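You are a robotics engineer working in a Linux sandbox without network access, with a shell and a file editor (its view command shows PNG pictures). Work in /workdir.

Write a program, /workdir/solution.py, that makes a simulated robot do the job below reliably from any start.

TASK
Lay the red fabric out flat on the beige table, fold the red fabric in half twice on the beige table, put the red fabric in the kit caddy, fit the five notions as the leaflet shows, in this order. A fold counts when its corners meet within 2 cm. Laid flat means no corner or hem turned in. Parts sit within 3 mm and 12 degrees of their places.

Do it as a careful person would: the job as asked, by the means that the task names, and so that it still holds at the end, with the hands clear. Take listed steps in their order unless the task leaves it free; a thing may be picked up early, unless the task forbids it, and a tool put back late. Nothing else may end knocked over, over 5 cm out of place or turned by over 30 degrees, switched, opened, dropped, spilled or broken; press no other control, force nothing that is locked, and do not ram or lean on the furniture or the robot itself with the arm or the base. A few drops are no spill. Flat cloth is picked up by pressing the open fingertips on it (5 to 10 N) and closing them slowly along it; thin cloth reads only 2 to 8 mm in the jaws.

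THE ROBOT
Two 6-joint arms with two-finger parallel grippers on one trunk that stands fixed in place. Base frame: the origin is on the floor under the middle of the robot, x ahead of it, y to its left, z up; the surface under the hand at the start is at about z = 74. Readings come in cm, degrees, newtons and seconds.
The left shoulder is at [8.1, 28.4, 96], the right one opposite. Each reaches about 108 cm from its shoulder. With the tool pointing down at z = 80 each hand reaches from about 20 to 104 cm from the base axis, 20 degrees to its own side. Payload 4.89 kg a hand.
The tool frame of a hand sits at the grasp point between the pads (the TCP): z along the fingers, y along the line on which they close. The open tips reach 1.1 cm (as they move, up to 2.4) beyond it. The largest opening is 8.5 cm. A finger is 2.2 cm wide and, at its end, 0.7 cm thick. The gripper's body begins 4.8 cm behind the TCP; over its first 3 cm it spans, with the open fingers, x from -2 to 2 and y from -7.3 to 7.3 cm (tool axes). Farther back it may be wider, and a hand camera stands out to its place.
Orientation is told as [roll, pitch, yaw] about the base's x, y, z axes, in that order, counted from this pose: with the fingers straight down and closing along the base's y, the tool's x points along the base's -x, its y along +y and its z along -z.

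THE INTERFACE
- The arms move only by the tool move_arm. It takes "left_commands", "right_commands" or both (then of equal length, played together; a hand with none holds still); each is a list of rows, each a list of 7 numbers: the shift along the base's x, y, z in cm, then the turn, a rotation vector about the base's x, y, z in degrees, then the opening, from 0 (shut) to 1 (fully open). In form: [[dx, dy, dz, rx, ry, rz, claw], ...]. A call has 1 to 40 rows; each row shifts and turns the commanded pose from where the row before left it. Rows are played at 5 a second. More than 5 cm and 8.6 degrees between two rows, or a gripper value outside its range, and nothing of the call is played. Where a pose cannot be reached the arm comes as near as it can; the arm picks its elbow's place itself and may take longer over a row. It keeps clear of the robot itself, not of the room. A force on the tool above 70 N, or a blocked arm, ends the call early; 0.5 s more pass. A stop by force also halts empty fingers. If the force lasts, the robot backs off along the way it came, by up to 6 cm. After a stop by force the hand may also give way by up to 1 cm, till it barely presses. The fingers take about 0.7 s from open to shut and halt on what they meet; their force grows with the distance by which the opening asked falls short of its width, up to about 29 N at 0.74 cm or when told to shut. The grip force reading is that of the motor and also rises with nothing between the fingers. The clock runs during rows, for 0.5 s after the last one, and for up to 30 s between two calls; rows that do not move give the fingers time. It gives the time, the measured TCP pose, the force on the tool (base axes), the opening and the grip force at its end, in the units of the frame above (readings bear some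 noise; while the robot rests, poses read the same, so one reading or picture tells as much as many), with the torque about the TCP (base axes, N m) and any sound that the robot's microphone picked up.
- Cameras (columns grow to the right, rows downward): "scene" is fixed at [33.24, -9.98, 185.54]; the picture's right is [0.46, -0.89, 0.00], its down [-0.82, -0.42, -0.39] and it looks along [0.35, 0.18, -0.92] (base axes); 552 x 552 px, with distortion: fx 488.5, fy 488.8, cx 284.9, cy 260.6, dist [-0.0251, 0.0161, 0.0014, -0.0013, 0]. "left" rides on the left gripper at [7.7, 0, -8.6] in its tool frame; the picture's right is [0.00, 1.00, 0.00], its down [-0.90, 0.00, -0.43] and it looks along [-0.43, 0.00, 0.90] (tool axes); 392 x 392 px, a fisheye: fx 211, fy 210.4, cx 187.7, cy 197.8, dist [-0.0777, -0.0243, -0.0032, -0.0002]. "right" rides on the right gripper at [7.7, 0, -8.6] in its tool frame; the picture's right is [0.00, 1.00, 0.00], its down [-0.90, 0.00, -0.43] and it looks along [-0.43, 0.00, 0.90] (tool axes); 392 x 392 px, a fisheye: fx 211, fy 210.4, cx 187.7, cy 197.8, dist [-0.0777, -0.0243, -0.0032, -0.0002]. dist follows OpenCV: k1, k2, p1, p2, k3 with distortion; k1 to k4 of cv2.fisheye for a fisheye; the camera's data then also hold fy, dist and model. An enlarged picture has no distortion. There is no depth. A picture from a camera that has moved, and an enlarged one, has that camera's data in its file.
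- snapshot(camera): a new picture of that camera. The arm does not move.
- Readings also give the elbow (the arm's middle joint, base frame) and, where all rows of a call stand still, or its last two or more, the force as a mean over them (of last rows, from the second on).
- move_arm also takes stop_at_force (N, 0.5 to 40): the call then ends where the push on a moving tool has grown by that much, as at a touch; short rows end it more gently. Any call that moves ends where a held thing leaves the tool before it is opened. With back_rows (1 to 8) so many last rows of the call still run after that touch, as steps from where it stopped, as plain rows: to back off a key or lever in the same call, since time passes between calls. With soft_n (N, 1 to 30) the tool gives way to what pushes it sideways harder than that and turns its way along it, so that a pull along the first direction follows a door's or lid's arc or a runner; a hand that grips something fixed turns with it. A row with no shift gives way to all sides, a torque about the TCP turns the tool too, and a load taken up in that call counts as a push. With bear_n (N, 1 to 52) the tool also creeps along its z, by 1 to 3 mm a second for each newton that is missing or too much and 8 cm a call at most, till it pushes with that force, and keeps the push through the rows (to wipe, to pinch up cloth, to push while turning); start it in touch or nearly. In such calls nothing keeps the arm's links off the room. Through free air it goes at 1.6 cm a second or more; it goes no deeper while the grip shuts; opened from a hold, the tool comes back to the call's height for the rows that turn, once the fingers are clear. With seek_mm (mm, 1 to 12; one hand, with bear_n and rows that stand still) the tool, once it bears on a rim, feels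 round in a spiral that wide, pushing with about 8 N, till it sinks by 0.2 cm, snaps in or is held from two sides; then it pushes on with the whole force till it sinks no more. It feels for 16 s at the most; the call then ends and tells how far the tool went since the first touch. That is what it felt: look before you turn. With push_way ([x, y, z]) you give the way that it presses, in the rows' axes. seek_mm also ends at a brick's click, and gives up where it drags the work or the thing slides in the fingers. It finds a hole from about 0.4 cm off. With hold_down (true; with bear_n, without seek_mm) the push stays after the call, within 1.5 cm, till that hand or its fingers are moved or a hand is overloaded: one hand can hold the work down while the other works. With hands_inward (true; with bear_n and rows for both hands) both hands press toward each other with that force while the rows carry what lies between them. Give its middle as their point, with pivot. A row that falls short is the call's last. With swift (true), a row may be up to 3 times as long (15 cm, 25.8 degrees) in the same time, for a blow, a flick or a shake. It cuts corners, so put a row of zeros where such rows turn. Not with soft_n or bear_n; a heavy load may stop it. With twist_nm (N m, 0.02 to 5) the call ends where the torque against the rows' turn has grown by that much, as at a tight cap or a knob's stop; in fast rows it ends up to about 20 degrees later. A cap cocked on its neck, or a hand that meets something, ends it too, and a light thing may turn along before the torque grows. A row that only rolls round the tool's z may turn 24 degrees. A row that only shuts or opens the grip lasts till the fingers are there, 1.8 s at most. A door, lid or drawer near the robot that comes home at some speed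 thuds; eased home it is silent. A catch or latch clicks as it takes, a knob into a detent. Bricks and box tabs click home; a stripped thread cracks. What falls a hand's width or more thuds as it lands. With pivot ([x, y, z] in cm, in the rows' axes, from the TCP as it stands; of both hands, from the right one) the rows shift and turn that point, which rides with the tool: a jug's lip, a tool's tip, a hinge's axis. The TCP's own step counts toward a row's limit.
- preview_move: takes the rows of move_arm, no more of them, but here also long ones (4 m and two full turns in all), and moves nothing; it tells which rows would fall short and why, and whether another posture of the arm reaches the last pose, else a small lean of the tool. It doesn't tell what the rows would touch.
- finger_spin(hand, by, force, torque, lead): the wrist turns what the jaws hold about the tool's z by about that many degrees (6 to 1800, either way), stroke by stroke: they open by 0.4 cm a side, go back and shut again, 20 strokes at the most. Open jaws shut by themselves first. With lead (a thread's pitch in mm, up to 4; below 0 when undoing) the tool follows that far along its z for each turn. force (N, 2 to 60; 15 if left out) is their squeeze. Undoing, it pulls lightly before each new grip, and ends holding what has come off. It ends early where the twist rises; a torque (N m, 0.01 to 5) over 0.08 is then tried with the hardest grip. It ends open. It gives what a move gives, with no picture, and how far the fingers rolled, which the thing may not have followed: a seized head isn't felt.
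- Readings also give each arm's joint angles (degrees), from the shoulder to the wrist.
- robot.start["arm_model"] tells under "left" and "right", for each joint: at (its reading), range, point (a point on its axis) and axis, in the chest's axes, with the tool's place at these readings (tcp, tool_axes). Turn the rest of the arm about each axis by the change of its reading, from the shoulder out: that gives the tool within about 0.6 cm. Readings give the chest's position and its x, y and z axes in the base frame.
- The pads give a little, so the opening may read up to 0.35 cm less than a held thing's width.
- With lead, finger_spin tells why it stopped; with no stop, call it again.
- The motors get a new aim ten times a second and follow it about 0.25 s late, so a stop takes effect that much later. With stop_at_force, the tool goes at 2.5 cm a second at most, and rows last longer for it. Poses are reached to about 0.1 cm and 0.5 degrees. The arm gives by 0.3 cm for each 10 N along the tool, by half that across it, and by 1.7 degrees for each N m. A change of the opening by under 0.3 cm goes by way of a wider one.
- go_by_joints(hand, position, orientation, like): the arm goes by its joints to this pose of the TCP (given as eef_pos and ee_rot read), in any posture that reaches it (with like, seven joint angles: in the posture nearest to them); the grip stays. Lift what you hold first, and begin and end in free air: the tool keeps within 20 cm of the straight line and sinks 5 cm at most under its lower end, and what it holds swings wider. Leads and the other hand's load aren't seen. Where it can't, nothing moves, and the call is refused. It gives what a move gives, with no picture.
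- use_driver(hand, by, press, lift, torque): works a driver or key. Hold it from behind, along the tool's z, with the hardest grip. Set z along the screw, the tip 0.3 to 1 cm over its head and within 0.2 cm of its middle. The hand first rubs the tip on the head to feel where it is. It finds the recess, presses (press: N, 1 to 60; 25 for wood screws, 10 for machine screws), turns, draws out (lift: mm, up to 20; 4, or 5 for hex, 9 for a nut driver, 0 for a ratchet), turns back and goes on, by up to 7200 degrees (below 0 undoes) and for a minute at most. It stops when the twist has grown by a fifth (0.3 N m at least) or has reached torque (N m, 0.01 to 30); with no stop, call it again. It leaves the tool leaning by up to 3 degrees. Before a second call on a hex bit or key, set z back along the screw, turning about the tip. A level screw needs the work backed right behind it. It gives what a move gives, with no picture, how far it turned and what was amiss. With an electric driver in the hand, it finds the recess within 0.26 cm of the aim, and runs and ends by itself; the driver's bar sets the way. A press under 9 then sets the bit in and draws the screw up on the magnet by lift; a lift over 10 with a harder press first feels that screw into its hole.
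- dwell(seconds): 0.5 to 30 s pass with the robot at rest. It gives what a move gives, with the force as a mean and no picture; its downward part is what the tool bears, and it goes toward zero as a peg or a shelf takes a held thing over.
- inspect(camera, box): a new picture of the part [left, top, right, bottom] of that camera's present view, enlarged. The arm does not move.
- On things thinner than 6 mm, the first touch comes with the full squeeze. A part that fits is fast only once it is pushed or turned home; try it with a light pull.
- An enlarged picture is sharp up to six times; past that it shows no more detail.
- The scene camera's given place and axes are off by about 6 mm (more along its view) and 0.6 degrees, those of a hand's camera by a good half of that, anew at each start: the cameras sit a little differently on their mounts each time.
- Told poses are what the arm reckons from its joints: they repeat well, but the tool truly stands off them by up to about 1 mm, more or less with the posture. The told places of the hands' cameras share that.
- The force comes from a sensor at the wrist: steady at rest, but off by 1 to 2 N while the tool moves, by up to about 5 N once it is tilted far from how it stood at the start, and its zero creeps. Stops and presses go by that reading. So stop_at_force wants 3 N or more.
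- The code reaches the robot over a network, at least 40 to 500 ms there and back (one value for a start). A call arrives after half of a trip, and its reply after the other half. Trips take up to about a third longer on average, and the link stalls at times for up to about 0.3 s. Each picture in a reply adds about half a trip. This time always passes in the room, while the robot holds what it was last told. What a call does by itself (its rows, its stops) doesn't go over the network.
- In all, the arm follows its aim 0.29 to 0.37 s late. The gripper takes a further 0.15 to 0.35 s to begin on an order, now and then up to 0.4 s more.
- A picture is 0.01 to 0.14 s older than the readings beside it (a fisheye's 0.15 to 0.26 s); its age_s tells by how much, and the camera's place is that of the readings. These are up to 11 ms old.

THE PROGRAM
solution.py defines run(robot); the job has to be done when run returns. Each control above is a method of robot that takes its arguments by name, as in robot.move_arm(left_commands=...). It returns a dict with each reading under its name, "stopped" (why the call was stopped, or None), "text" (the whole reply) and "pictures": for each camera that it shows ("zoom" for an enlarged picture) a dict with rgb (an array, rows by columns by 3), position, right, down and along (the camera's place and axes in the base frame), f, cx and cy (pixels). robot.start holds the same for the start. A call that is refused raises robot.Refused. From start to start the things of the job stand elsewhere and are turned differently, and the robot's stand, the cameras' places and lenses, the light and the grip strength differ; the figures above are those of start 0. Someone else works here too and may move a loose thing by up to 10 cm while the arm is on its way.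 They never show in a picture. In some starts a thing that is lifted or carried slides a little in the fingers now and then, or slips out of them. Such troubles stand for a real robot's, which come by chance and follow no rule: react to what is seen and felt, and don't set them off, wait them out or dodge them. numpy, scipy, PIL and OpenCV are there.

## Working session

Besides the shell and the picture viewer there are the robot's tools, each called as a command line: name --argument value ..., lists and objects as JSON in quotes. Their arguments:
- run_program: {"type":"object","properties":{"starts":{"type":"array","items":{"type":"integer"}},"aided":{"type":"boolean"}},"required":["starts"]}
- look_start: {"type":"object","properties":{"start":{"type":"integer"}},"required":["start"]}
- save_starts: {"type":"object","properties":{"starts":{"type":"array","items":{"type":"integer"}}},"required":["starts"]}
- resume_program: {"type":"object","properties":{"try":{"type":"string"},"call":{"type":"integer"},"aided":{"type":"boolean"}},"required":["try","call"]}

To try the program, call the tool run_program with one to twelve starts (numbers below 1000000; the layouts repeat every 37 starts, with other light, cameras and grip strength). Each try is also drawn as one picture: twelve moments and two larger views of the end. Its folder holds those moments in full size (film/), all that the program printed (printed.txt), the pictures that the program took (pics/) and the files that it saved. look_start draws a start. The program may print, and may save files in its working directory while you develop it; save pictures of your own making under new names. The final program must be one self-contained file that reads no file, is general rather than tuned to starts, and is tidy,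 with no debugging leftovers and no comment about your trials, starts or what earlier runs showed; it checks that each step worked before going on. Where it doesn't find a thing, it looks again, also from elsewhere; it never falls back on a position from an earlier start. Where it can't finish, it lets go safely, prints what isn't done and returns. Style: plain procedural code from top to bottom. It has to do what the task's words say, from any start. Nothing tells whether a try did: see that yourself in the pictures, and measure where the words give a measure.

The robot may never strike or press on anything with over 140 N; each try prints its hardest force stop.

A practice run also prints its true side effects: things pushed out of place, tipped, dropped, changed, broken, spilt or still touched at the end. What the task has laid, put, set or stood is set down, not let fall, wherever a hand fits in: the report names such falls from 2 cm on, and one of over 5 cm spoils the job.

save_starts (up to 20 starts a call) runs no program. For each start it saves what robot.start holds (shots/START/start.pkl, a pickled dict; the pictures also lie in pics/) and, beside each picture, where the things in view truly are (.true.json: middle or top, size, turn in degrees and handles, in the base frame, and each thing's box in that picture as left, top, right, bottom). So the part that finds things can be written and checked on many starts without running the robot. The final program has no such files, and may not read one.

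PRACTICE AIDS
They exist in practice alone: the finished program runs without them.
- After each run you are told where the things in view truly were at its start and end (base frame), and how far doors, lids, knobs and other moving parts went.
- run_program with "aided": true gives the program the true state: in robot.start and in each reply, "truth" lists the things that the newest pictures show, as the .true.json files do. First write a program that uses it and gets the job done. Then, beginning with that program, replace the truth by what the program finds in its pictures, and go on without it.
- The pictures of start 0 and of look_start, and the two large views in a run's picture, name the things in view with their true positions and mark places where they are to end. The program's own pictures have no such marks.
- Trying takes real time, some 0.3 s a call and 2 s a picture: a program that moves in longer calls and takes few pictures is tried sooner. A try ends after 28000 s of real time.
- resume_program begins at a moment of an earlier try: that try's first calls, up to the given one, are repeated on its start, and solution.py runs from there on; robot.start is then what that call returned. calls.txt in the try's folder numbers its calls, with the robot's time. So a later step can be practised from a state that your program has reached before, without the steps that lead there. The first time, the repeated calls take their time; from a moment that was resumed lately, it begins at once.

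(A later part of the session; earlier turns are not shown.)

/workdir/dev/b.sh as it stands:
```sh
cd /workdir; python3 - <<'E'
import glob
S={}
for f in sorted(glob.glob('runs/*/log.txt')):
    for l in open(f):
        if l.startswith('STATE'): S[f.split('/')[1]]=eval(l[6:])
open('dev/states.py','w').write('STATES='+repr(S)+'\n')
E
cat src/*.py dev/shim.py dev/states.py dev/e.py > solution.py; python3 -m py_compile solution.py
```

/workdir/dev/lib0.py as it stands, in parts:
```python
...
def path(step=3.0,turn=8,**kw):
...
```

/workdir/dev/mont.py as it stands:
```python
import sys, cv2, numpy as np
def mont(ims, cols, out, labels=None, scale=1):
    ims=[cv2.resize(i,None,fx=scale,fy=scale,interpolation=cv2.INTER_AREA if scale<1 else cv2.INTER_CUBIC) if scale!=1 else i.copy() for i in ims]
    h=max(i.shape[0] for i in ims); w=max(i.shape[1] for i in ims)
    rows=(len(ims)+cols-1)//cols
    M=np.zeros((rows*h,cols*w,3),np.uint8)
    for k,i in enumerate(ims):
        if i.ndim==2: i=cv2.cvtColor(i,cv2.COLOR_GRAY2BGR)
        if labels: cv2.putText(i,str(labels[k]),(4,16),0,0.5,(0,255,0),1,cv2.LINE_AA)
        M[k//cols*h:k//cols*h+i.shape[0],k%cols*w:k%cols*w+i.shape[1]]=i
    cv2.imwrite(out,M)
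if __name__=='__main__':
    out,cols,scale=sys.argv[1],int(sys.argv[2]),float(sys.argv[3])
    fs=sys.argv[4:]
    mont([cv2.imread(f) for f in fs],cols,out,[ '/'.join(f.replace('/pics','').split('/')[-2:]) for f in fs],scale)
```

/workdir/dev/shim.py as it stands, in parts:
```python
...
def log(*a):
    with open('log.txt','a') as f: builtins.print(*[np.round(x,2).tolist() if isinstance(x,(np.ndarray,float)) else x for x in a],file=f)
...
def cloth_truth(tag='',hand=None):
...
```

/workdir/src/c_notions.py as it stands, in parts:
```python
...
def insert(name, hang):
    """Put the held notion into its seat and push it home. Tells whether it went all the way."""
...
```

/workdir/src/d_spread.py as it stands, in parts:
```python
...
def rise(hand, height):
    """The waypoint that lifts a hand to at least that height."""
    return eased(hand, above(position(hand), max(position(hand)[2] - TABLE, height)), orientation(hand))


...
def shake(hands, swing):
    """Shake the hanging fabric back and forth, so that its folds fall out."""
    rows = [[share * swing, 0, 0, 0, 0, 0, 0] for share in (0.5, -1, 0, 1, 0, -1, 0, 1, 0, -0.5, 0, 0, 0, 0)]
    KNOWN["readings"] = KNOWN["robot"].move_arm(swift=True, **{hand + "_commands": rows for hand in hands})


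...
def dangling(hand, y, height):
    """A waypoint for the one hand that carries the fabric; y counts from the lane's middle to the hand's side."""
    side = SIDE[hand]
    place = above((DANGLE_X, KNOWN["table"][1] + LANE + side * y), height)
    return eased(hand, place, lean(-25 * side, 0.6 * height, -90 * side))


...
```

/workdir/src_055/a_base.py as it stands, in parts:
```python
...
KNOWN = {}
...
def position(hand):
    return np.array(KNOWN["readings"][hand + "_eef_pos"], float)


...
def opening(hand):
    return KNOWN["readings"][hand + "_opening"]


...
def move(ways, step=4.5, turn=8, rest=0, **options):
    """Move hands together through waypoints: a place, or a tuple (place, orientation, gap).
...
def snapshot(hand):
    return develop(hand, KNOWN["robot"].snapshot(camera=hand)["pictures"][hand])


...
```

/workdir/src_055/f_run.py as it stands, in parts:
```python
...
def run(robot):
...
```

run_program --starts '[91,92,93,111,112,113,114,115,116,117,118,119]'

```text
start 91: the program ran to its end; ended at 925 s after 472 calls; force stops 0; side effects: none; picture: runs/059_start91/film.png
truly, at the start (base frame, cm): red fabric middle [78.4, -24.2, 76.4], its own corners [[87.4, -27.1, 75.1], [73.5, -16.4, 75.6], [82.8, -26.3, 77.5], [82.9, -38.8, 74.1]], 18% lying open; beige table top [96.5, 22.0, 74.0], turned 90.0 degrees; kit caddy top [85.3, 25.0, 75.1], turned -90.0 degrees; fabric glue pen middle [57.5, 11.3, 77.9], turned 66.0 degrees; round tape measure middle [57.6, 31.3, 75.4], turned -57.0 degrees; brass thimble middle [59.0, 53.5, 75.1], turned 107.0 degrees; pincushion middle [69.3, -4.4, 76.0], turned 141.0 degrees; chalk liner middle [61.6, 18.0, 77.3], turned -96.0 degrees; black class mat middle [76.0, 25.0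, 74.1], turned -90.0 degrees; kit caddy middle [81.2, 25.0, 76.0], turned -90.0 degrees
truly, at the end (base frame, cm): red fabric middle [85.4, 25.3, 75.6], its own corners [[78.6, 13.9, 75.3], [79.2, 14.4, 75.3], [78.5, 14.2, 75.1], [78.2, 14.6, 75.5]], 26% lying open; beige table top [96.5, 22.0, 74.0], turned 90.0 degrees; kit caddy top [85.4, 25.0, 75.1], turned -90.0 degrees; fabric glue pen middle [70.7, 22.0, 78.7], turned 66.0 degrees; round tape measure middle [70.7, 27.7, 76.2], turned -57.0 degrees; brass thimble middle [70.7, 14.0, 77.3], turned 113.0 degrees; pincushion middle [70.7, 34.8, 77.1], turned 142.0 degrees; chalk liner middle [70.7, 17.8, 78.1], turned -96.0 degrees; black class mat middle [76.0, 25.0, 74.1], turned -90.0 degrees; kit caddy middle [81.2, 25.0, 76.0], turned -90.0 degrees
The fabric is folded and in the caddy, and the five notions are fitted.

start 92: the program ran to its end; ended at 789 s after 433 calls; force stops 0; side effects: none; picture: runs/059_start92/film.png
truly, at the start (base frame, cm): red fabric middle [70.9, -16.6, 76.4], its own corners [[78.6, -19.9, 76.8], [71.7, -7.0, 74.1], [73.7, -17.5, 78.2], [72.2, -33.3, 74.2]], 20% lying open; beige table top [91.5, 27.0, 74.0], turned 90.0 degrees; kit caddy top [80.3, 30.0, 75.1], turned -90.0 degrees; fabric glue pen middle [52.4, 29.3, 77.9], turned 153.0 degrees; round tape measure middle [52.5, 35.4, 75.4], turned 122.0 degrees; brass thimble middle [55.6, 18.2, 75.4], turned -61.0 degrees; pincushion middle [62.1, 53.4, 76.0], turned -31.0 degrees; chalk liner middle [54.7, 23.4, 77.3], turned 71.0 degrees; black class mat middle [71.0, 30.0, 74.1], turned -90.0 degrees; kit caddy middle [76.2, 30.0, 76.0], turned -90.0 degrees
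truly, at the end (base frame, cm): red fabric middle [80.6, 29.9, 75.5], its own corners [[73.8, 19.1, 75.6], [73.7, 18.9, 75.2], [74.8, 18.9, 75.3], [74.5, 18.3, 75.4]], 26% lying open; beige table top [91.5, 27.0, 74.0], turned 90.0 degrees; kit caddy top [80.4, 30.0, 75.1], turned -90.0 degrees; fabric glue pen middle [65.8, 27.0, 78.7], turned 152.0 degrees; round tape measure middle [65.7, 32.6, 76.2], turned 123.0 degrees; brass thimble middle [65.8, 19.0, 77.3], turned -67.0 degrees; pincushion middle [65.9, 39.8, 77.1], turned -32.0 degrees; chalk liner middle [65.8, 23.0, 78.1], turned 84.0 degrees; black class mat middle [71.0, 30.0, 74.1], turned -90.0 degrees; kit caddy middle [76.3, 30.0, 76.0], turned -90.0 degrees
The fabric is folded and in the caddy, and the five notions are fitted.

start 93: the program ran to its end; ended at 1001 s after 473 calls; force stops 0; side effects: none; picture: runs/059_start93/film.png
truly, at the start (base frame, cm): red fabric middle [67.3, -19.6, 76.2], its own corners [[74.5, -24.1, 75.7], [63.4, -9.4, 75.4], [68.3, -22.7, 78.7], [67.7, -35.6, 74.1]], 19% lying open; beige table top [86.5, 22.0, 74.0], turned 90.0 degrees; kit caddy top [75.3, 25.0, 75.1], turned -90.0 degrees; fabric glue pen middle [47.7, 25.4, 77.9], turned 9.0 degrees; round tape measure middle [59.5, 1.3, 75.1], turned -128.0 degrees; brass thimble middle [44.4, 18.9, 75.3], turned 121.0 degrees; pincushion middle [53.5, 44.7, 76.0], turned -54.0 degrees; chalk liner middle [47.9, 31.5, 77.3], turned -148.0 degrees; black class mat middle [66.0, 25.0, 74.1], turned -90.0 degrees; kit caddy middle [71.2, 25.0, 76.0], turned -90.0 degrees
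truly, at the end (base frame, cm): red fabric middle [75.4, 24.8, 75.5], its own corners [[70.5, 13.3, 75.9], [68.5, 14.2, 75.1], [69.1, 13.4, 75.2], [68.3, 13.6, 75.8]], 25% lying open; beige table top [86.5, 22.0, 74.0], turned 90.0 degrees; kit caddy top [75.4, 25.0, 75.1], turned -90.0 degrees; fabric glue pen middle [60.7, 22.0, 78.7], turned 9.0 degrees; round tape measure middle [60.7, 27.7, 76.2], turned -124.0 degrees; brass thimble middle [60.7, 14.1, 77.3], turned 112.0 degrees; pincushion middle [60.7, 34.8, 77.1], turned -54.0 degrees; chalk liner middle [60.8, 17.9, 78.1], turned -148.0 degrees; black class mat middle [66.0, 25.0, 74.1], turned -90.0 degrees; kit caddy middle [71.2, 25.0, 76.0], turned -90.0 degrees
The fabric is folded and in the caddy, and the five notions are fitted.

start 111: the program ran to its end; ended at 1178 s after 560 calls; force stops 0; side effects: none; picture: runs/059_start111/film.png
truly, at the start (base frame, cm): red fabric middle [61.5, -8.0, 76.2], its own corners [[68.5, -11.7, 77.2], [63.1, 2.4, 74.7], [61.7, -11.8, 78.9], [61.6, -22.7, 74.1]], 20% lying open; beige table top [86.5, 32.0, 74.0], turned 90.0 degrees; kit caddy top [75.3, 35.0, 75.1], turned -90.0 degrees; fabric glue pen middle [48.6, 20.8, 77.9], turned -83.0 degrees; round tape measure middle [50.8, 40.8, 75.4], turned -90.0 degrees; brass thimble middle [60.9, 12.0, 75.1], turned 162.0 degrees; pincushion middle [59.4, 59.6, 76.0], turned 153.0 degrees; chalk liner middle [64.2, 8.1, 77.0], turned -170.0 degrees; black class mat middle [66.0, 35.0, 74.1], turned -90.0 degrees; kit caddy middle [71.2, 35.0, 76.0], turned -90.0 degrees
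truly, at the end (base frame, cm): red fabric middle [74.5, 34.8, 75.6], its own corners [[69.0, 23.5, 75.5], [68.9, 23.8, 75.5], [68.2, 24.6, 75.7], [69.1, 23.3, 75.5]], 26% lying open; beige table top [86.5, 32.0, 74.0], turned 90.0 degrees; kit caddy top [75.4, 35.0, 75.1], turned -90.0 degrees; fabric glue pen middle [60.7, 31.9, 78.7], turned -83.0 degrees; round tape measure middle [60.8, 37.7, 76.2], turned -90.0 degrees; brass thimble middle [60.8, 24.0, 77.3], turned -173.0 degrees; pincushion middle [60.8, 44.7, 77.1], turned 153.0 degrees; chalk liner middle [60.8, 27.8, 78.1], turned -169.0 degrees; black class mat middle [66.0, 35.0, 74.1], turned -90.0 degrees; kit caddy middle [71.2, 35.0, 76.0], turned -90.0 degrees
The fabric is folded and in the caddy, and the five notions are fitted.

start 112: the program ran to its end; ended at 770 s after 438 calls; force stops 0; side effects: none; picture: runs/059_start112/film.png
truly, at the start (base frame, cm): red fabric middle [60.2, -6.3, 76.2], its own corners [[67.5, -11.2, 74.6], [58.5, 4.8, 74.6], [62.2, -9.7, 78.7], [61.6, -21.8, 74.1]], 20% lying open; beige table top [81.5, 32.0, 74.0], turned 90.0 degrees; kit caddy top [70.3, 35.0, 75.1], turned -90.0 degrees; fabric glue pen middle [53.1, 55.3, 77.6], turned -159.0 degrees; round tape measure middle [45.8, 40.8, 75.4], turned -90.0 degrees; brass thimble middle [47.3, 64.6, 75.1], turned 3.0 degrees; pincushion middle [43.0, 26.6, 76.3], turned -43.0 degrees; chalk liner middle [48.3, 33.8, 77.3], turned 168.0 degrees; black class mat middle [61.0, 35.0, 74.1], turned -90.0 degrees; kit caddy middle [66.2, 35.0, 76.0], turned -90.0 degrees
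truly, at the end (base frame, cm): red fabric middle [70.3, 35.4, 75.5], its own corners [[63.8, 24.8, 75.8], [63.8, 24.1, 75.1], [64.4, 24.4, 75.7], [64.0, 24.2, 76.0]], 26% lying open; beige table top [81.5, 32.0, 74.0], turned 90.0 degrees; kit caddy top [70.5, 35.0, 75.1], turned -90.0 degrees; fabric glue pen middle [55.9, 32.0, 78.7], turned -159.0 degrees; round tape measure middle [55.8, 37.7, 76.2], turned -90.0 degrees; brass thimble middle [55.9, 24.0, 77.3], turned 3.0 degrees; pincushion middle [55.9, 44.8, 77.1], turned -43.0 degrees; chalk liner middle [55.9, 27.9, 78.1], turned 169.0 degrees; black class mat middle [61.0, 35.0, 74.1], turned -90.0 degrees; kit caddy middle [66.3, 35.0, 76.0], turned -90.0 degrees
The fabric is folded and in the caddy, and the five notions are fitted.

start 113: the program ran to its end; ended at 497 s after 297 calls; force stops 0; side effects: kit fabric on the floor; picture: runs/059_start113/film.png
truly, at the start (base frame, cm): red fabric middle [75.7, -6.9, 76.1], its own corners [[82.0, -12.6, 74.3], [79.8, 4.2, 74.6], [79.8, -9.5, 78.6], [69.5, -20.9, 74.1]], 20% lying open; beige table top [96.5, 27.0, 74.0], turned 90.0 degrees; kit caddy top [85.3, 30.0, 75.1], turned -90.0 degrees; fabric glue pen middle [63.1, 55.5, 77.6], turned 55.0 degrees; round tape measure middle [81.3, 8.4, 75.1], turned 39.0 degrees; brass thimble middle [69.3, 54.0, 75.1], turned 105.0 degrees; pincushion middle [60.6, 19.7, 76.3], turned -168.0 degrees; chalk liner middle [65.2, 6.6, 77.0], turned -60.0 degrees; black class mat middle [76.0, 30.0, 74.1], turned -90.0 degrees; kit caddy middle [81.2, 30.0, 76.0], turned -90.0 degrees
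truly, at the end (base frame, cm): red fabric middle [47.6, 3.9, 1.4], its own corners [[41.2, 12.1, 0.1], [31.5, 7.8, 0.1], [44.8, 16.7, 1.4], [55.8, -2.9, 0.4]], 29% lying open; beige table top [96.5, 27.0, 74.0], turned 90.0 degrees; kit caddy top [85.3, 30.0, 75.1], turned -90.0 degrees; fabric glue pen middle [63.1, 55.5, 77.6], turned 55.0 degrees; round tape measure middle [58.6, 34.0, 75.4], turned 39.0 degrees; brass thimble middle [69.3, 54.0, 75.1], turned 105.0 degrees; pincushion middle [60.6, 19.7, 76.3], turned -168.0 degrees; chalk liner middle [62.6, 28.1, 77.3], turned -60.0 degrees; black class mat middle [76.0, 30.0, 74.1], turned -90.0 degrees; kit caddy middle [81.2, 30.0, 76.0], turned -90.0 degrees
Spreading the fabric anew, as the hanging fabric wasn't seen.
Spreading the fabric anew, as the fabric wasn't found.
Spreading the fabric anew, as the fabric wasn't found.
Spreading the fabric anew, as the fabric wasn't found.
Spreading the fabric anew, as the fabric wasn't found.
Spreading the fabric anew, as the fabric wasn't found.
Spreading the fabric anew, as the fabric wasn't found.
Spreading the fabric anew, as the fabric wasn't found.
Spreading the fabric anew, as the fabric wasn't found.
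Spreading the fabric anew, as the fabric wasn't found.
Spreading the fabric anew, as the fabric wasn't found.
Spreading the fabric anew, as the fabric wasn't found.
Stopped, as the fabric wouldn't lie flat. Not done: lay the fabric flat, fold it twice, put it in the caddy, fit the tape measure, fit the pincushion, fit the chalk liner, fit the glue pen, fit the thimble.

start 114: the program ran to its end; ended at 1110 s after 537 calls; force stops 0; side effects: none; picture: runs/059_start114/film.png
truly, at the start (base frame, cm): red fabric middle [64.8, -15.5, 76.2], its own corners [[72.5, -21.1, 74.3], [65.8, -5.1, 74.6], [66.6, -17.4, 78.7], [63.1, -31.7, 74.1]], 21% lying open; beige table top [86.5, 22.0, 74.0], turned 90.0 degrees; kit caddy top [75.3, 25.0, 75.1], turned -90.0 degrees; fabric glue pen middle [50.3, 44.6, 75.0], turned -166.0 degrees; round tape measure middle [50.8, 30.8, 75.4], turned -90.0 degrees; brass thimble middle [52.3, 47.8, 75.1], turned 164.0 degrees; pincushion middle [50.8, 17.9, 76.3], turned -90.0 degrees; chalk liner middle [52.9, 0.9, 77.0], turned 167.0 degrees; black class mat middle [66.0, 25.0, 74.1], turned -90.0 degrees; kit caddy middle [71.2, 25.0, 76.0], turned -90.0 degrees
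truly, at the end (base frame, cm): red fabric middle [74.6, 25.1, 75.5], its own corners [[69.8, 14.4, 76.4], [68.1, 13.9, 75.1], [68.0, 13.6, 75.2], [67.5, 14.7, 76.0]], 26% lying open; beige table top [86.5, 22.0, 74.0], turned 90.0 degrees; kit caddy top [75.4, 25.0, 75.1], turned -90.0 degrees; fabric glue pen middle [60.7, 22.1, 78.7], turned 57.0 degrees; round tape measure middle [60.7, 27.8, 76.2], turned -42.0 degrees; brass thimble middle [60.8, 14.0, 77.3], turned -112.0 degrees; pincushion middle [60.8, 34.8, 77.1], turned -90.0 degrees; chalk liner middle [60.8, 17.9, 78.1], turned 168.0 degrees; black class mat middle [66.0, 25.0, 74.1], turned -90.0 degrees; kit caddy middle [71.3, 25.0, 76.0], turned -90.0 degrees
The fabric is folded and in the caddy, and the five notions are fitted.

start 115: the program ran to its end; ended at 927 s after 481 calls; force stops 0; side effects: none; picture: runs/059_start115/film.png
truly, at the start (base frame, cm): red fabric middle [63.1, -21.0, 76.4], its own corners [[69.5, -25.7, 76.4], [61.4, -12.1, 75.1], [65.5, -22.9, 78.6], [64.2, -36.8, 74.1]], 19% lying open; beige table top [91.5, 22.0, 74.0], turned 90.0 degrees; kit caddy top [80.3, 25.0, 75.1], turned -90.0 degrees; fabric glue pen middle [75.8, 43.3, 77.6], turned 174.0 degrees; round tape measure middle [53.4, 39.2, 75.4], turned 87.0 degrees; brass thimble middle [65.5, 1.5, 75.1], turned 153.0 degrees; pincushion middle [51.5, 15.3, 76.3], turned 175.0 degrees; chalk liner middle [53.1, 22.5, 77.3], turned -179.0 degrees; black class mat middle [71.0, 25.0, 74.1], turned -90.0 degrees; kit caddy middle [76.2, 25.0, 76.0], turned -90.0 degrees
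truly, at the end (base frame, cm): red fabric middle [80.0, 25.2, 75.6], its own corners [[73.2, 15.0, 75.6], [73.4, 13.9, 75.5], [74.3, 14.0, 75.6], [73.8, 14.3, 75.7]], 26% lying open; beige table top [91.5, 22.0, 74.0], turned 90.0 degrees; kit caddy top [80.5, 24.9, 75.1], turned -90.0 degrees; fabric glue pen middle [65.9, 21.9, 78.7], turned 173.0 degrees; round tape measure middle [65.8, 27.6, 76.2], turned 87.0 degrees; brass thimble middle [65.9, 13.9, 77.3], turned 158.0 degrees; pincushion middle [65.9, 34.7, 77.1], turned 175.0 degrees; chalk liner middle [65.9, 17.7, 78.1], turned -179.0 degrees; black class mat middle [71.0, 25.0, 74.1], turned -90.0 degrees; kit caddy middle [76.3, 24.9, 76.0], turned -90.0 degrees
The fabric is folded and in the caddy, and the five notions are fitted.

start 116: the program ran to its end; ended at 1362 s after 647 calls; force stops 0; side effects: none; picture: runs/059_start116/film.png
truly, at the start (base frame, cm): red fabric middle [72.8, 0.6, 76.4], its own corners [[78.7, -5.5, 74.7], [77.2, 11.6, 74.3], [72.8, -5.3, 79.0], [64.8, -12.8, 74.1]], 20% lying open; beige table top [96.5, 37.0, 74.0], turned 90.0 degrees; kit caddy top [85.3, 40.0, 75.1], turned -90.0 degrees; fabric glue pen middle [58.1, 21.1, 75.0], turned -176.0 degrees; round tape measure middle [58.9, 53.8, 75.4], turned -94.0 degrees; brass thimble middle [74.1, 58.0, 75.1], turned 150.0 degrees; pincushion middle [66.5, 9.0, 76.0], turned 58.0 degrees; chalk liner middle [60.4, 38.7, 77.3], turned -69.0 degrees; black class mat middle [76.0, 40.0, 74.1], turned -90.0 degrees; kit caddy middle [81.2, 40.0, 76.0], turned -90.0 degrees
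truly, at the end (base frame, cm): red fabric middle [86.0, 40.4, 75.5], its own corners [[78.9, 29.1, 75.5], [78.8, 29.5, 75.5], [78.8, 29.3, 75.1], [78.4, 30.5, 75.8]], 27% lying open; beige table top [96.5, 37.0, 74.0], turned 90.0 degrees; kit caddy top [85.7, 39.9, 75.1], turned -90.0 degrees; fabric glue pen middle [71.1, 37.0, 78.7], turned -175.0 degrees; round tape measure middle [71.1, 42.8, 76.2], turned -94.0 degrees; brass thimble middle [71.1, 29.0, 77.3], turned 150.0 degrees; pincushion middle [71.2, 49.9, 77.1], turned 43.0 degrees; chalk liner middle [71.1, 33.0, 78.1], turned -70.0 degrees; black class mat middle [76.0, 40.0, 74.1], turned -90.0 degrees; kit caddy middle [81.6, 40.0, 76.0], turned -90.0 degrees
The fabric is folded and in the caddy, and the five notions are fitted.

start 117: the program ran to its end; ended at 937 s after 468 calls; force stops 0; side effects: none; picture: runs/059_start117/film.png
truly, at the start (base frame, cm): red fabric middle [68.0, -15.0, 75.9], its own corners [[73.8, -20.8, 75.3], [74.1, -4.6, 74.1], [66.1, -21.0, 78.4], [62.0, -28.2, 74.1]], 19% lying open; beige table top [86.5, 22.0, 74.0], turned 90.0 degrees; kit caddy top [75.3, 25.0, 75.1], turned -90.0 degrees; fabric glue pen middle [45.4, 23.9, 77.9], turned 149.0 degrees; round tape measure middle [59.9, 3.3, 75.1], turned 33.0 degrees; brass thimble middle [54.1, 32.2, 75.4], turned 134.0 degrees; pincushion middle [49.2, 17.5, 76.3], turned 29.0 degrees; chalk liner middle [47.7, 33.4, 77.3], turned -117.0 degrees; black class mat middle [66.0, 25.0, 74.1], turned -90.0 degrees; kit caddy middle [71.2, 25.0, 76.0], turned -90.0 degrees
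truly, at the end (base frame, cm): red fabric middle [75.0, 25.1, 75.6], its own corners [[68.6, 14.9, 75.6], [68.6, 13.6, 75.1], [69.2, 13.6, 75.7], [68.5, 14.4, 75.6]], 26% lying open; beige table top [86.5, 22.0, 74.0], turned 90.0 degrees; kit caddy top [75.4, 25.0, 75.1], turned -90.0 degrees; fabric glue pen middle [60.8, 22.0, 78.7], turned 149.0 degrees; round tape measure middle [60.7, 27.7, 76.2], turned 33.0 degrees; brass thimble middle [60.7, 14.1, 77.3], turned -158.0 degrees; pincushion middle [60.7, 34.8, 77.1], turned 29.0 degrees; chalk liner middle [60.8, 17.9, 78.1], turned -117.0 degrees; black class mat middle [66.0, 25.0, 74.1], turned -90.0 degrees; kit caddy middle [71.3, 25.0, 76.0], turned -90.0 degrees
The fabric is folded and in the caddy, and the five notions are fitted.

start 118: the program ran to its end; ended at 907 s after 473 calls; force stops 0; side effects: none; picture: runs/059_start118/film.png
truly, at the start (base frame, cm): red fabric middle [68.1, -12.9, 76.4], its own corners [[74.7, -16.6, 76.0], [67.2, -3.0, 74.8], [70.3, -15.9, 79.8], [68.1, -28.7, 74.1]], 18% lying open; beige table top [96.5, 27.0, 74.0], turned 90.0 degrees; kit caddy top [85.3, 30.0, 75.1], turned -90.0 degrees; fabric glue pen middle [61.8, 48.6, 75.0], turned 0.0 degrees; round tape measure middle [68.9, 8.6, 75.1], turned 121.0 degrees; brass thimble middle [62.5, 34.4, 75.4], turned -14.0 degrees; pincushion middle [59.9, 18.4, 76.3], turned 143.0 degrees; chalk liner middle [56.8, 30.7, 77.3], turned -24.0 degrees; black class mat middle [76.0, 30.0, 74.1], turned -90.0 degrees; kit caddy middle [81.2, 30.0, 76.0], turned -90.0 degrees
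truly, at the end (base frame, cm): red fabric middle [85.2, 30.4, 75.5], its own corners [[78.7, 19.3, 75.8], [78.2, 19.1, 75.1], [78.3, 19.2, 75.6], [78.5, 19.2, 75.8]], 26% lying open; beige table top [96.5, 27.0, 74.0], turned 90.0 degrees; kit caddy top [85.4, 30.0, 75.1], turned -90.0 degrees; fabric glue pen middle [70.7, 26.9, 78.7], turned 170.0 degrees; round tape measure middle [70.7, 32.7, 76.2], turned 121.0 degrees; brass thimble middle [70.7, 19.0, 77.3], turned -24.0 degrees; pincushion middle [70.7, 39.8, 77.1], turned 144.0 degrees; chalk liner middle [70.7, 22.8, 78.1], turned -24.0 degrees; black class mat middle [76.0, 30.0, 74.1], turned -90.0 degrees; kit caddy middle [81.2, 30.0, 76.0], turned -90.0 degrees
The fabric is folded and in the caddy, and the five notions are fitted.

start 119: the program ran to its end; ended at 890 s after 452 calls; force stops 0; side effects: none; picture: runs/059_start119/film.png
truly, at the start (base frame, cm): red fabric middle [64.7, -17.1, 76.2], its own corners [[71.7, -20.7, 76.1], [62.6, -6.5, 75.9], [66.2, -20.0, 78.2], [62.7, -33.9, 74.1]], 20% lying open; beige table top [86.5, 27.0, 74.0], turned 90.0 degrees; kit caddy top [75.3, 30.0, 75.1], turned -90.0 degrees; fabric glue pen middle [57.6, 51.7, 77.6], turned 114.0 degrees; round tape measure middle [50.8, 35.8, 75.4], turned -90.0 degrees; brass thimble middle [52.3, 49.6, 75.1], turned 129.0 degrees; pincushion middle [48.6, 20.6, 76.3], turned -22.0 degrees; chalk liner middle [45.7, 44.4, 77.3], turned 100.0 degrees; black class mat middle [66.0, 30.0, 74.1], turned -90.0 degrees; kit caddy middle [71.2, 30.0, 76.0], turned -90.0 degrees
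truly, at the end (base frame, cm): red fabric middle [75.3, 29.2, 75.5], its own corners [[68.7, 18.1, 75.6], [71.6, 21.0, 75.1], [69.1, 18.0, 75.3], [68.7, 17.6, 75.2]], 26% lying open; beige table top [86.5, 27.0, 74.0], turned 90.0 degrees; kit caddy top [75.7, 29.9, 75.1], turned -90.0 degrees; fabric glue pen middle [61.1, 27.0, 78.7], turned 114.0 degrees; round tape measure middle [61.1, 32.6, 76.2], turned -91.0 degrees; brass thimble middle [61.0, 19.1, 77.3], turned 113.0 degrees; pincushion middle [61.2, 39.8, 77.1], turned -22.0 degrees; chalk liner middle [61.1, 23.0, 78.1], turned 101.0 degrees; black class mat middle [66.0, 30.0, 74.1], turned -90.0 degrees; kit caddy middle [71.6, 29.9, 76.0], turned -90.0 degrees; leaflet middle [101.1, 11.4, 87.3], turned -90.0 degrees
The fabric is folded and in the caddy, and the five notions are fitted.
```

```bash
cd /workdir; for s in 93 114 119 113; do echo $s; ls runs/059_start$s/pics | grep png | sed 's/.png//;s/_left/l/;s/_right/r/;s/_zoom/z/' | tr '\n' ' '; echo; done
```

```text
93
000l 000r 000_scene 003l 007z 010z 014z 017z 021z 025z 029z 034r 037r 041r 044r 048r 051r 057r 062l 065l 069l 072l 076l 079l 083z 087z 107r 120l 123l 137r 139r 155l 176r 184r 197r 219r 232r 264r 278r 287r 301r 310r 313l 316z 319z 329r 343l 350l 354z 357z 370l 374z 377z 380z 383z 386z 389z 406l 409z 412z 415z 418z 421z 424z 438l 441z 444z 447z 451z 454z 457z 477l 480z 483z 486z 489z 492z 495z 513l 516z 519z 522z 525z 
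114
000l 000r 000_scene 003l 007z 010z 014z 017z 021z 025z 029z 034r 037r 041r 044r 048r 051r 057r 062l 065l 069l 072l 076l 079l 083z 087z 105r 118l 120l 135r 137r 153l 173r 181r 185l 197r 219r 223l 235r 267r 281r 290r 304r 313r 316l 319z 322z 332r 336l 351l 358l 362z 365z 376z 377l 380z 383z 402l 405z 409z 412z 415z 418z 421z 435l 438z 441z 444z 447z 450z 453z 468l 471z 474z 477z 480z 483z 486z 492z 495z 508z 511z 529z 532z 545l 548z 552z 555z 558z 561z 564z 578l 582z 585z 588z 591z 
119
000l 000r 000_scene 003l 007z 010z 014z 017z 021z 024z 027z 033r 036r 040r 043r 047r 050r 056r 061l 064l 068l 071l 075l 078l 083r 097l 100l 115r 117r 134l 155r 163r 176r 198r 212r 237r 252r 260r 274r 283r 286l 289z 292z 302r 318l 325l 328z 331z 346l 349z 352z 356z 359z 362z 365z 382l 385z 388z 391z 394z 397z 400z 417l 420z 423z 426z 429z 432z 435z 452l 455z 458z 462z 465z 468z 471z 489l 492z 495z 498z 501z 
113
000l 000r 000_scene 003l 007z 010z 013z 017z 020z 024z 027z 032r 035r 039r 042r 046r 049r 054r 059l 062l 065l 069l 072l 075l 079z 083z 098z 102z 120r 132l 135l 149r 151r 166l 186r 194r 198r 202l 207r 211r 215l 220r 224r 228l 232r 237r 241l 245r 249r 254l 258r 262r 266l 271r 275r 279l 283r 287r 292l 296r 300r 304l 309r 313r 317l 321r 325r 329l 334r 
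```

View /workdir/runs/059_start113/film.png

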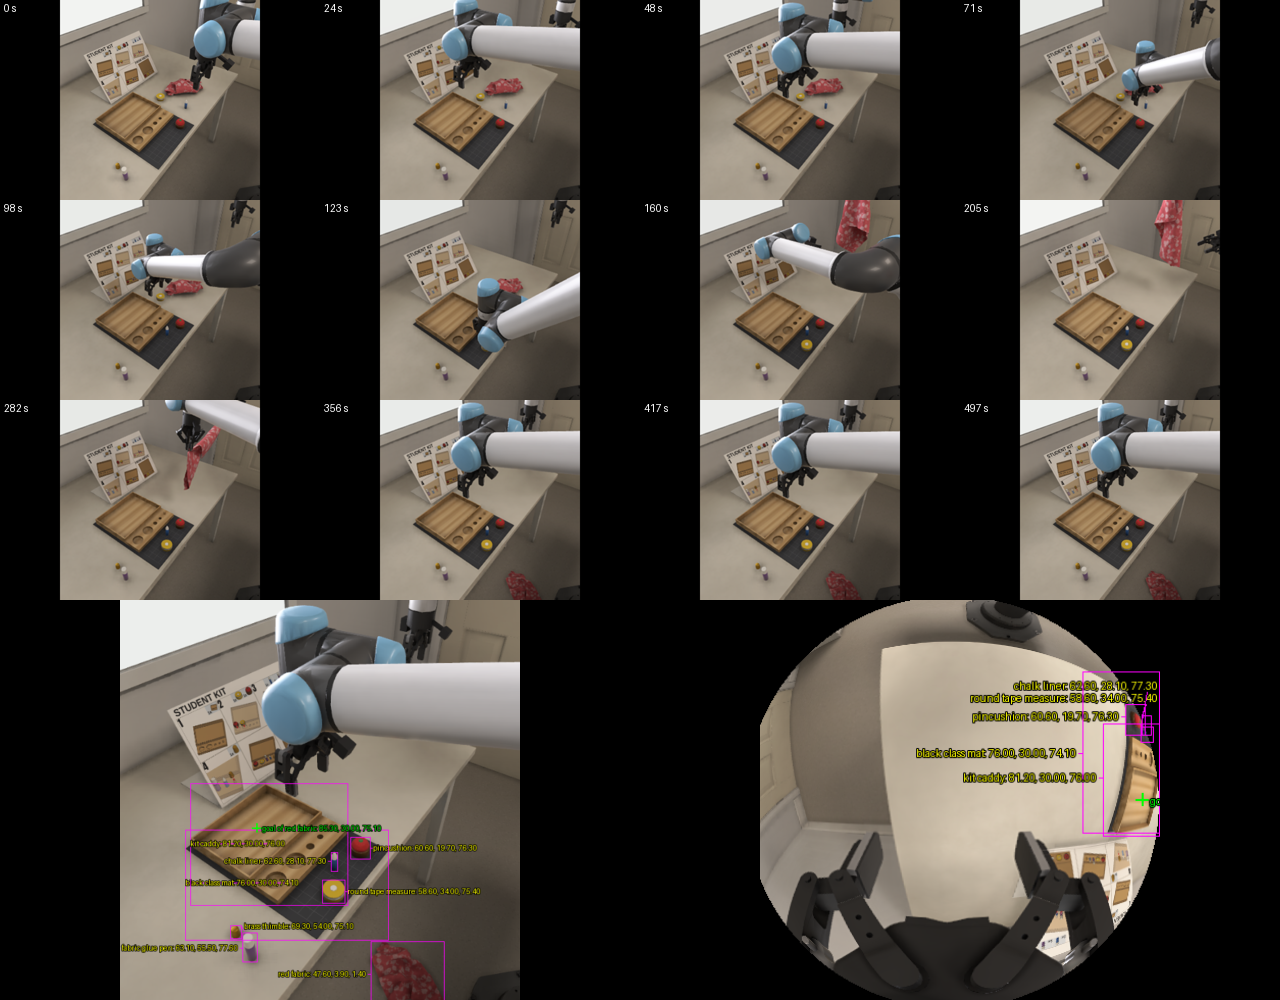

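```bash
cd /workdir && cat > dev/pv.py <<'E'
import sys,glob,cv2
sys.path.insert(0,'/workdir/dev')
from mont import mont
# usage: pv.py cols size run n n n ...
ims=[];lab=[]
for a in sys.argv[3:]:
    if 'start' in a: run=a; continue
    f=glob.glob(f'/workdir/runs/{run}/pics/{int(a):03d}_*.png')[0]; s=int(sys.argv[2]); ims.append(cv2.resize(cv2.imread(f),(s,s),interpolation=cv2.INTER_CUBIC)); lab.append(run[9:]+' '+a)
mont(ims,int(sys.argv[1]),'/workdir/v/a.png',lab)
E
python3 dev/pv.py 3 392 059_start113 166 186 194; sed -n 150,180p runs/059_start113/calls.txt | tr '\n' ';'; cat runs/059_start113/pics/194_right.json | cut -c1-600
```

```text
150 293.5 s move_arm;151 295.2 s move_arm;152 296.7 s move_arm;153 297.6 s move_arm;154 297.6 s preview_move;155 300.1 s move_arm;156 300.1 s snapshot;157 301.5 s move_arm;158 303.6 s move_arm;159 305.9 s move_arm;160 309.3 s move_arm;161 312.8 s move_arm;162 316.9 s move_arm;163 316.9 s snapshot;164 321.5 s move_arm;165 321.5 s preview_move;166 325.4 s move_arm;167 325.5 s snapshot;168 328.9 s move_arm;169 328.9 s preview_move;170 332.3 s move_arm;171 332.3 s snapshot;172 336.4 s move_arm;173 336.4 s preview_move;174 338.7 s move_arm;175 338.8 s snapshot;176 340.8 s move_arm;177 340.9 s preview_move;178 342.6 s move_arm;179 342.6 s snapshot;180 346.0 s move_arm;{"position": [43.23, -33.09, 98.27], "right": [-0.6785, 0.7345, -0.0033], "down": [-0.0469, -0.039, 0.9981], "along": [0.733, 0.6775, 0.061], "f": 211.0, "cx": 187.7, "cy": 197.8, "fy": 210.4, "dist": [-0.0777, -0.0243, -0.0032, -0.0002], "model": "fisheye", "age_s": 0.212}
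```

View /workdir/v/a.png

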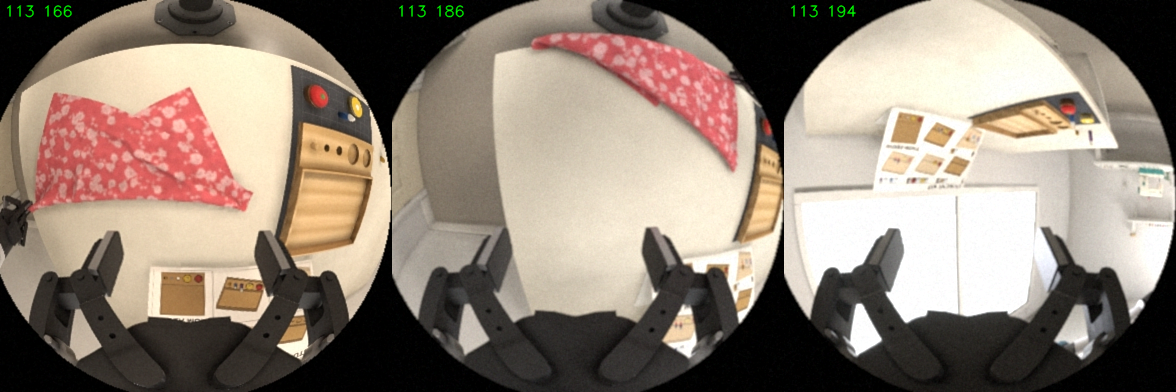

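```bash
cd /workdir && cat > dev/e.py <<'E'
def experiment(robot):
    KNOWN['table']=np.array([53.5,-44.9]); KNOWN['gap']['left']=0
    def see(tag):
        robot.snapshot(camera='scene'); cloth_truth(tag)
    log(position('left'),opening('left'),position('right'),opening('right')); see('a'); snapshot('left')
    holder='left'
    move({holder: [rise(holder, 15)]}); see('b')
    move({holder: [dangling(holder, 5, 35)]}); see('c')
    move({holder: [dangling(holder, 5, 66)]}); see('d'); snapshot('left')
    shake([holder], 9); see('e')
E
bash dev/b.sh
```

```text
(no output)
```

resume_program --try "059_start113" --call 159 --aided true

```text
start 113: the program ran to its end; ended at 315 s after 13 calls; force stops 0; side effects: kit fabric on the floor; picture: runs/060_start113/film.png
truly, at the start (base frame, cm): red fabric middle [75.7, -6.9, 76.1], its own corners [[82.0, -12.6, 74.3], [79.8, 4.2, 74.6], [79.8, -9.5, 78.6], [69.5, -20.9, 74.1]], 20% lying open; beige table top [96.5, 27.0, 74.0], turned 90.0 degrees; kit caddy top [85.3, 30.0, 75.1], turned -90.0 degrees; fabric glue pen middle [63.1, 55.5, 77.6], turned 55.0 degrees; round tape measure middle [81.3, 8.4, 75.1], turned 39.0 degrees; brass thimble middle [69.3, 54.0, 75.1], turned 105.0 degrees; pincushion middle [60.6, 19.7, 76.3], turned -168.0 degrees; chalk liner middle [65.2, 6.6, 77.0], turned -60.0 degrees; black class mat middle [76.0, 30.0, 74.1], turned -90.0 degrees; kit caddy middle [81.2, 30.0, 76.0], turned -90.0 degrees
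truly, at the end (base frame, cm): red fabric middle [47.6, 3.9, 1.4], its own corners [[41.2, 12.1, 0.1], [31.5, 7.8, 0.1], [44.8, 16.7, 1.4], [55.8, -2.9, 0.4]], 29% lying open; beige table top [96.5, 27.0, 74.0], turned 90.0 degrees; kit caddy top [85.3, 30.0, 75.1], turned -90.0 degrees; fabric glue pen middle [63.1, 55.5, 77.6], turned 55.0 degrees; round tape measure middle [58.6, 34.0, 75.4], turned 39.0 degrees; brass thimble middle [69.3, 54.0, 75.1], turned 105.0 degrees; pincushion middle [60.6, 19.7, 76.3], turned -168.0 degrees; chalk liner middle [62.6, 28.1, 77.3], turned -60.0 degrees
```

```bash
cd /workdir && cut -c1-220 runs/060_start113/log.txt; python3 dev/pv.py 4 340 059_start93 310 329 343 350 059_start114 313 332 351 358 059_start119 283 302 318 325
```

```text
[58.59, -3.12, 98.4] 0.0 [65.58, -52.88, 104.02] 8.48
TRUE a [[41.1, 14.5, 2.7], [44.9, 1.9, 36.8], [53.2, 14.4, 29.4], [56.9, -3.0, 0.1]] 30:23.7 21:16.7 32:34.3 01:36.6 31:38.9 02:29.3 0.15 37.1
  #5 t=307 l1 [58.56, -3.04, 98.34] [6.2, -7.1, -66.5] F[0.6, -0.4, 0.1] o0.00
TRUE b [[41.2, 12.1, 0.1], [31.5, 7.8, 0.1], [44.8, 16.7, 1.4], [55.8, -2.9, 0.4]] 30:20.9 21:16.1 32:22.5 01:10.6 31:26.6 02:6.0 0.29 5.2
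  #7 t=309 l5 [65.98, -11.9, 108.96] [18.9, -8.5, -91.6] F[0.9, -0.2, -0.2] o0.00
TRUE c [[41.2, 12.1, 0.1], [31.5, 7.8, 0.1], [44.8, 16.7, 1.4], [55.8, -2.9, 0.4]] 30:20.9 21:16.1 32:22.5 01:10.6 31:26.6 02:6.0 0.29 5.2
  #9 t=311 l7 [66.04, -11.85, 140.06] [44.8, -21.1, -97.8] F[2.2, -0.7, 0.1] o0.00
TRUE d [[41.2, 12.1, 0.1], [31.5, 7.8, 0.1], [44.8, 16.7, 1.4], [55.8, -2.9, 0.4]] 30:20.9 21:16.1 32:22.5 01:10.6 31:26.6 02:6.0 0.29 5.2
  #12 t=315 l14 [66.04, -11.88, 139.98] [44.9, -21.2, -97.8] F[2.6, -0.6, 0.0] o0.00
TRUE e [[41.2, 12.1, 0.1], [31.5, 7.8, 0.1], [44.8, 16.7, 1.4], [55.8, -2.9, 0.4]] 30:20.9 21:16.1 32:22.5 01:10.6 31:26.6 02:6.0 0.29 5.2
real 498.48 sim 314.8
```

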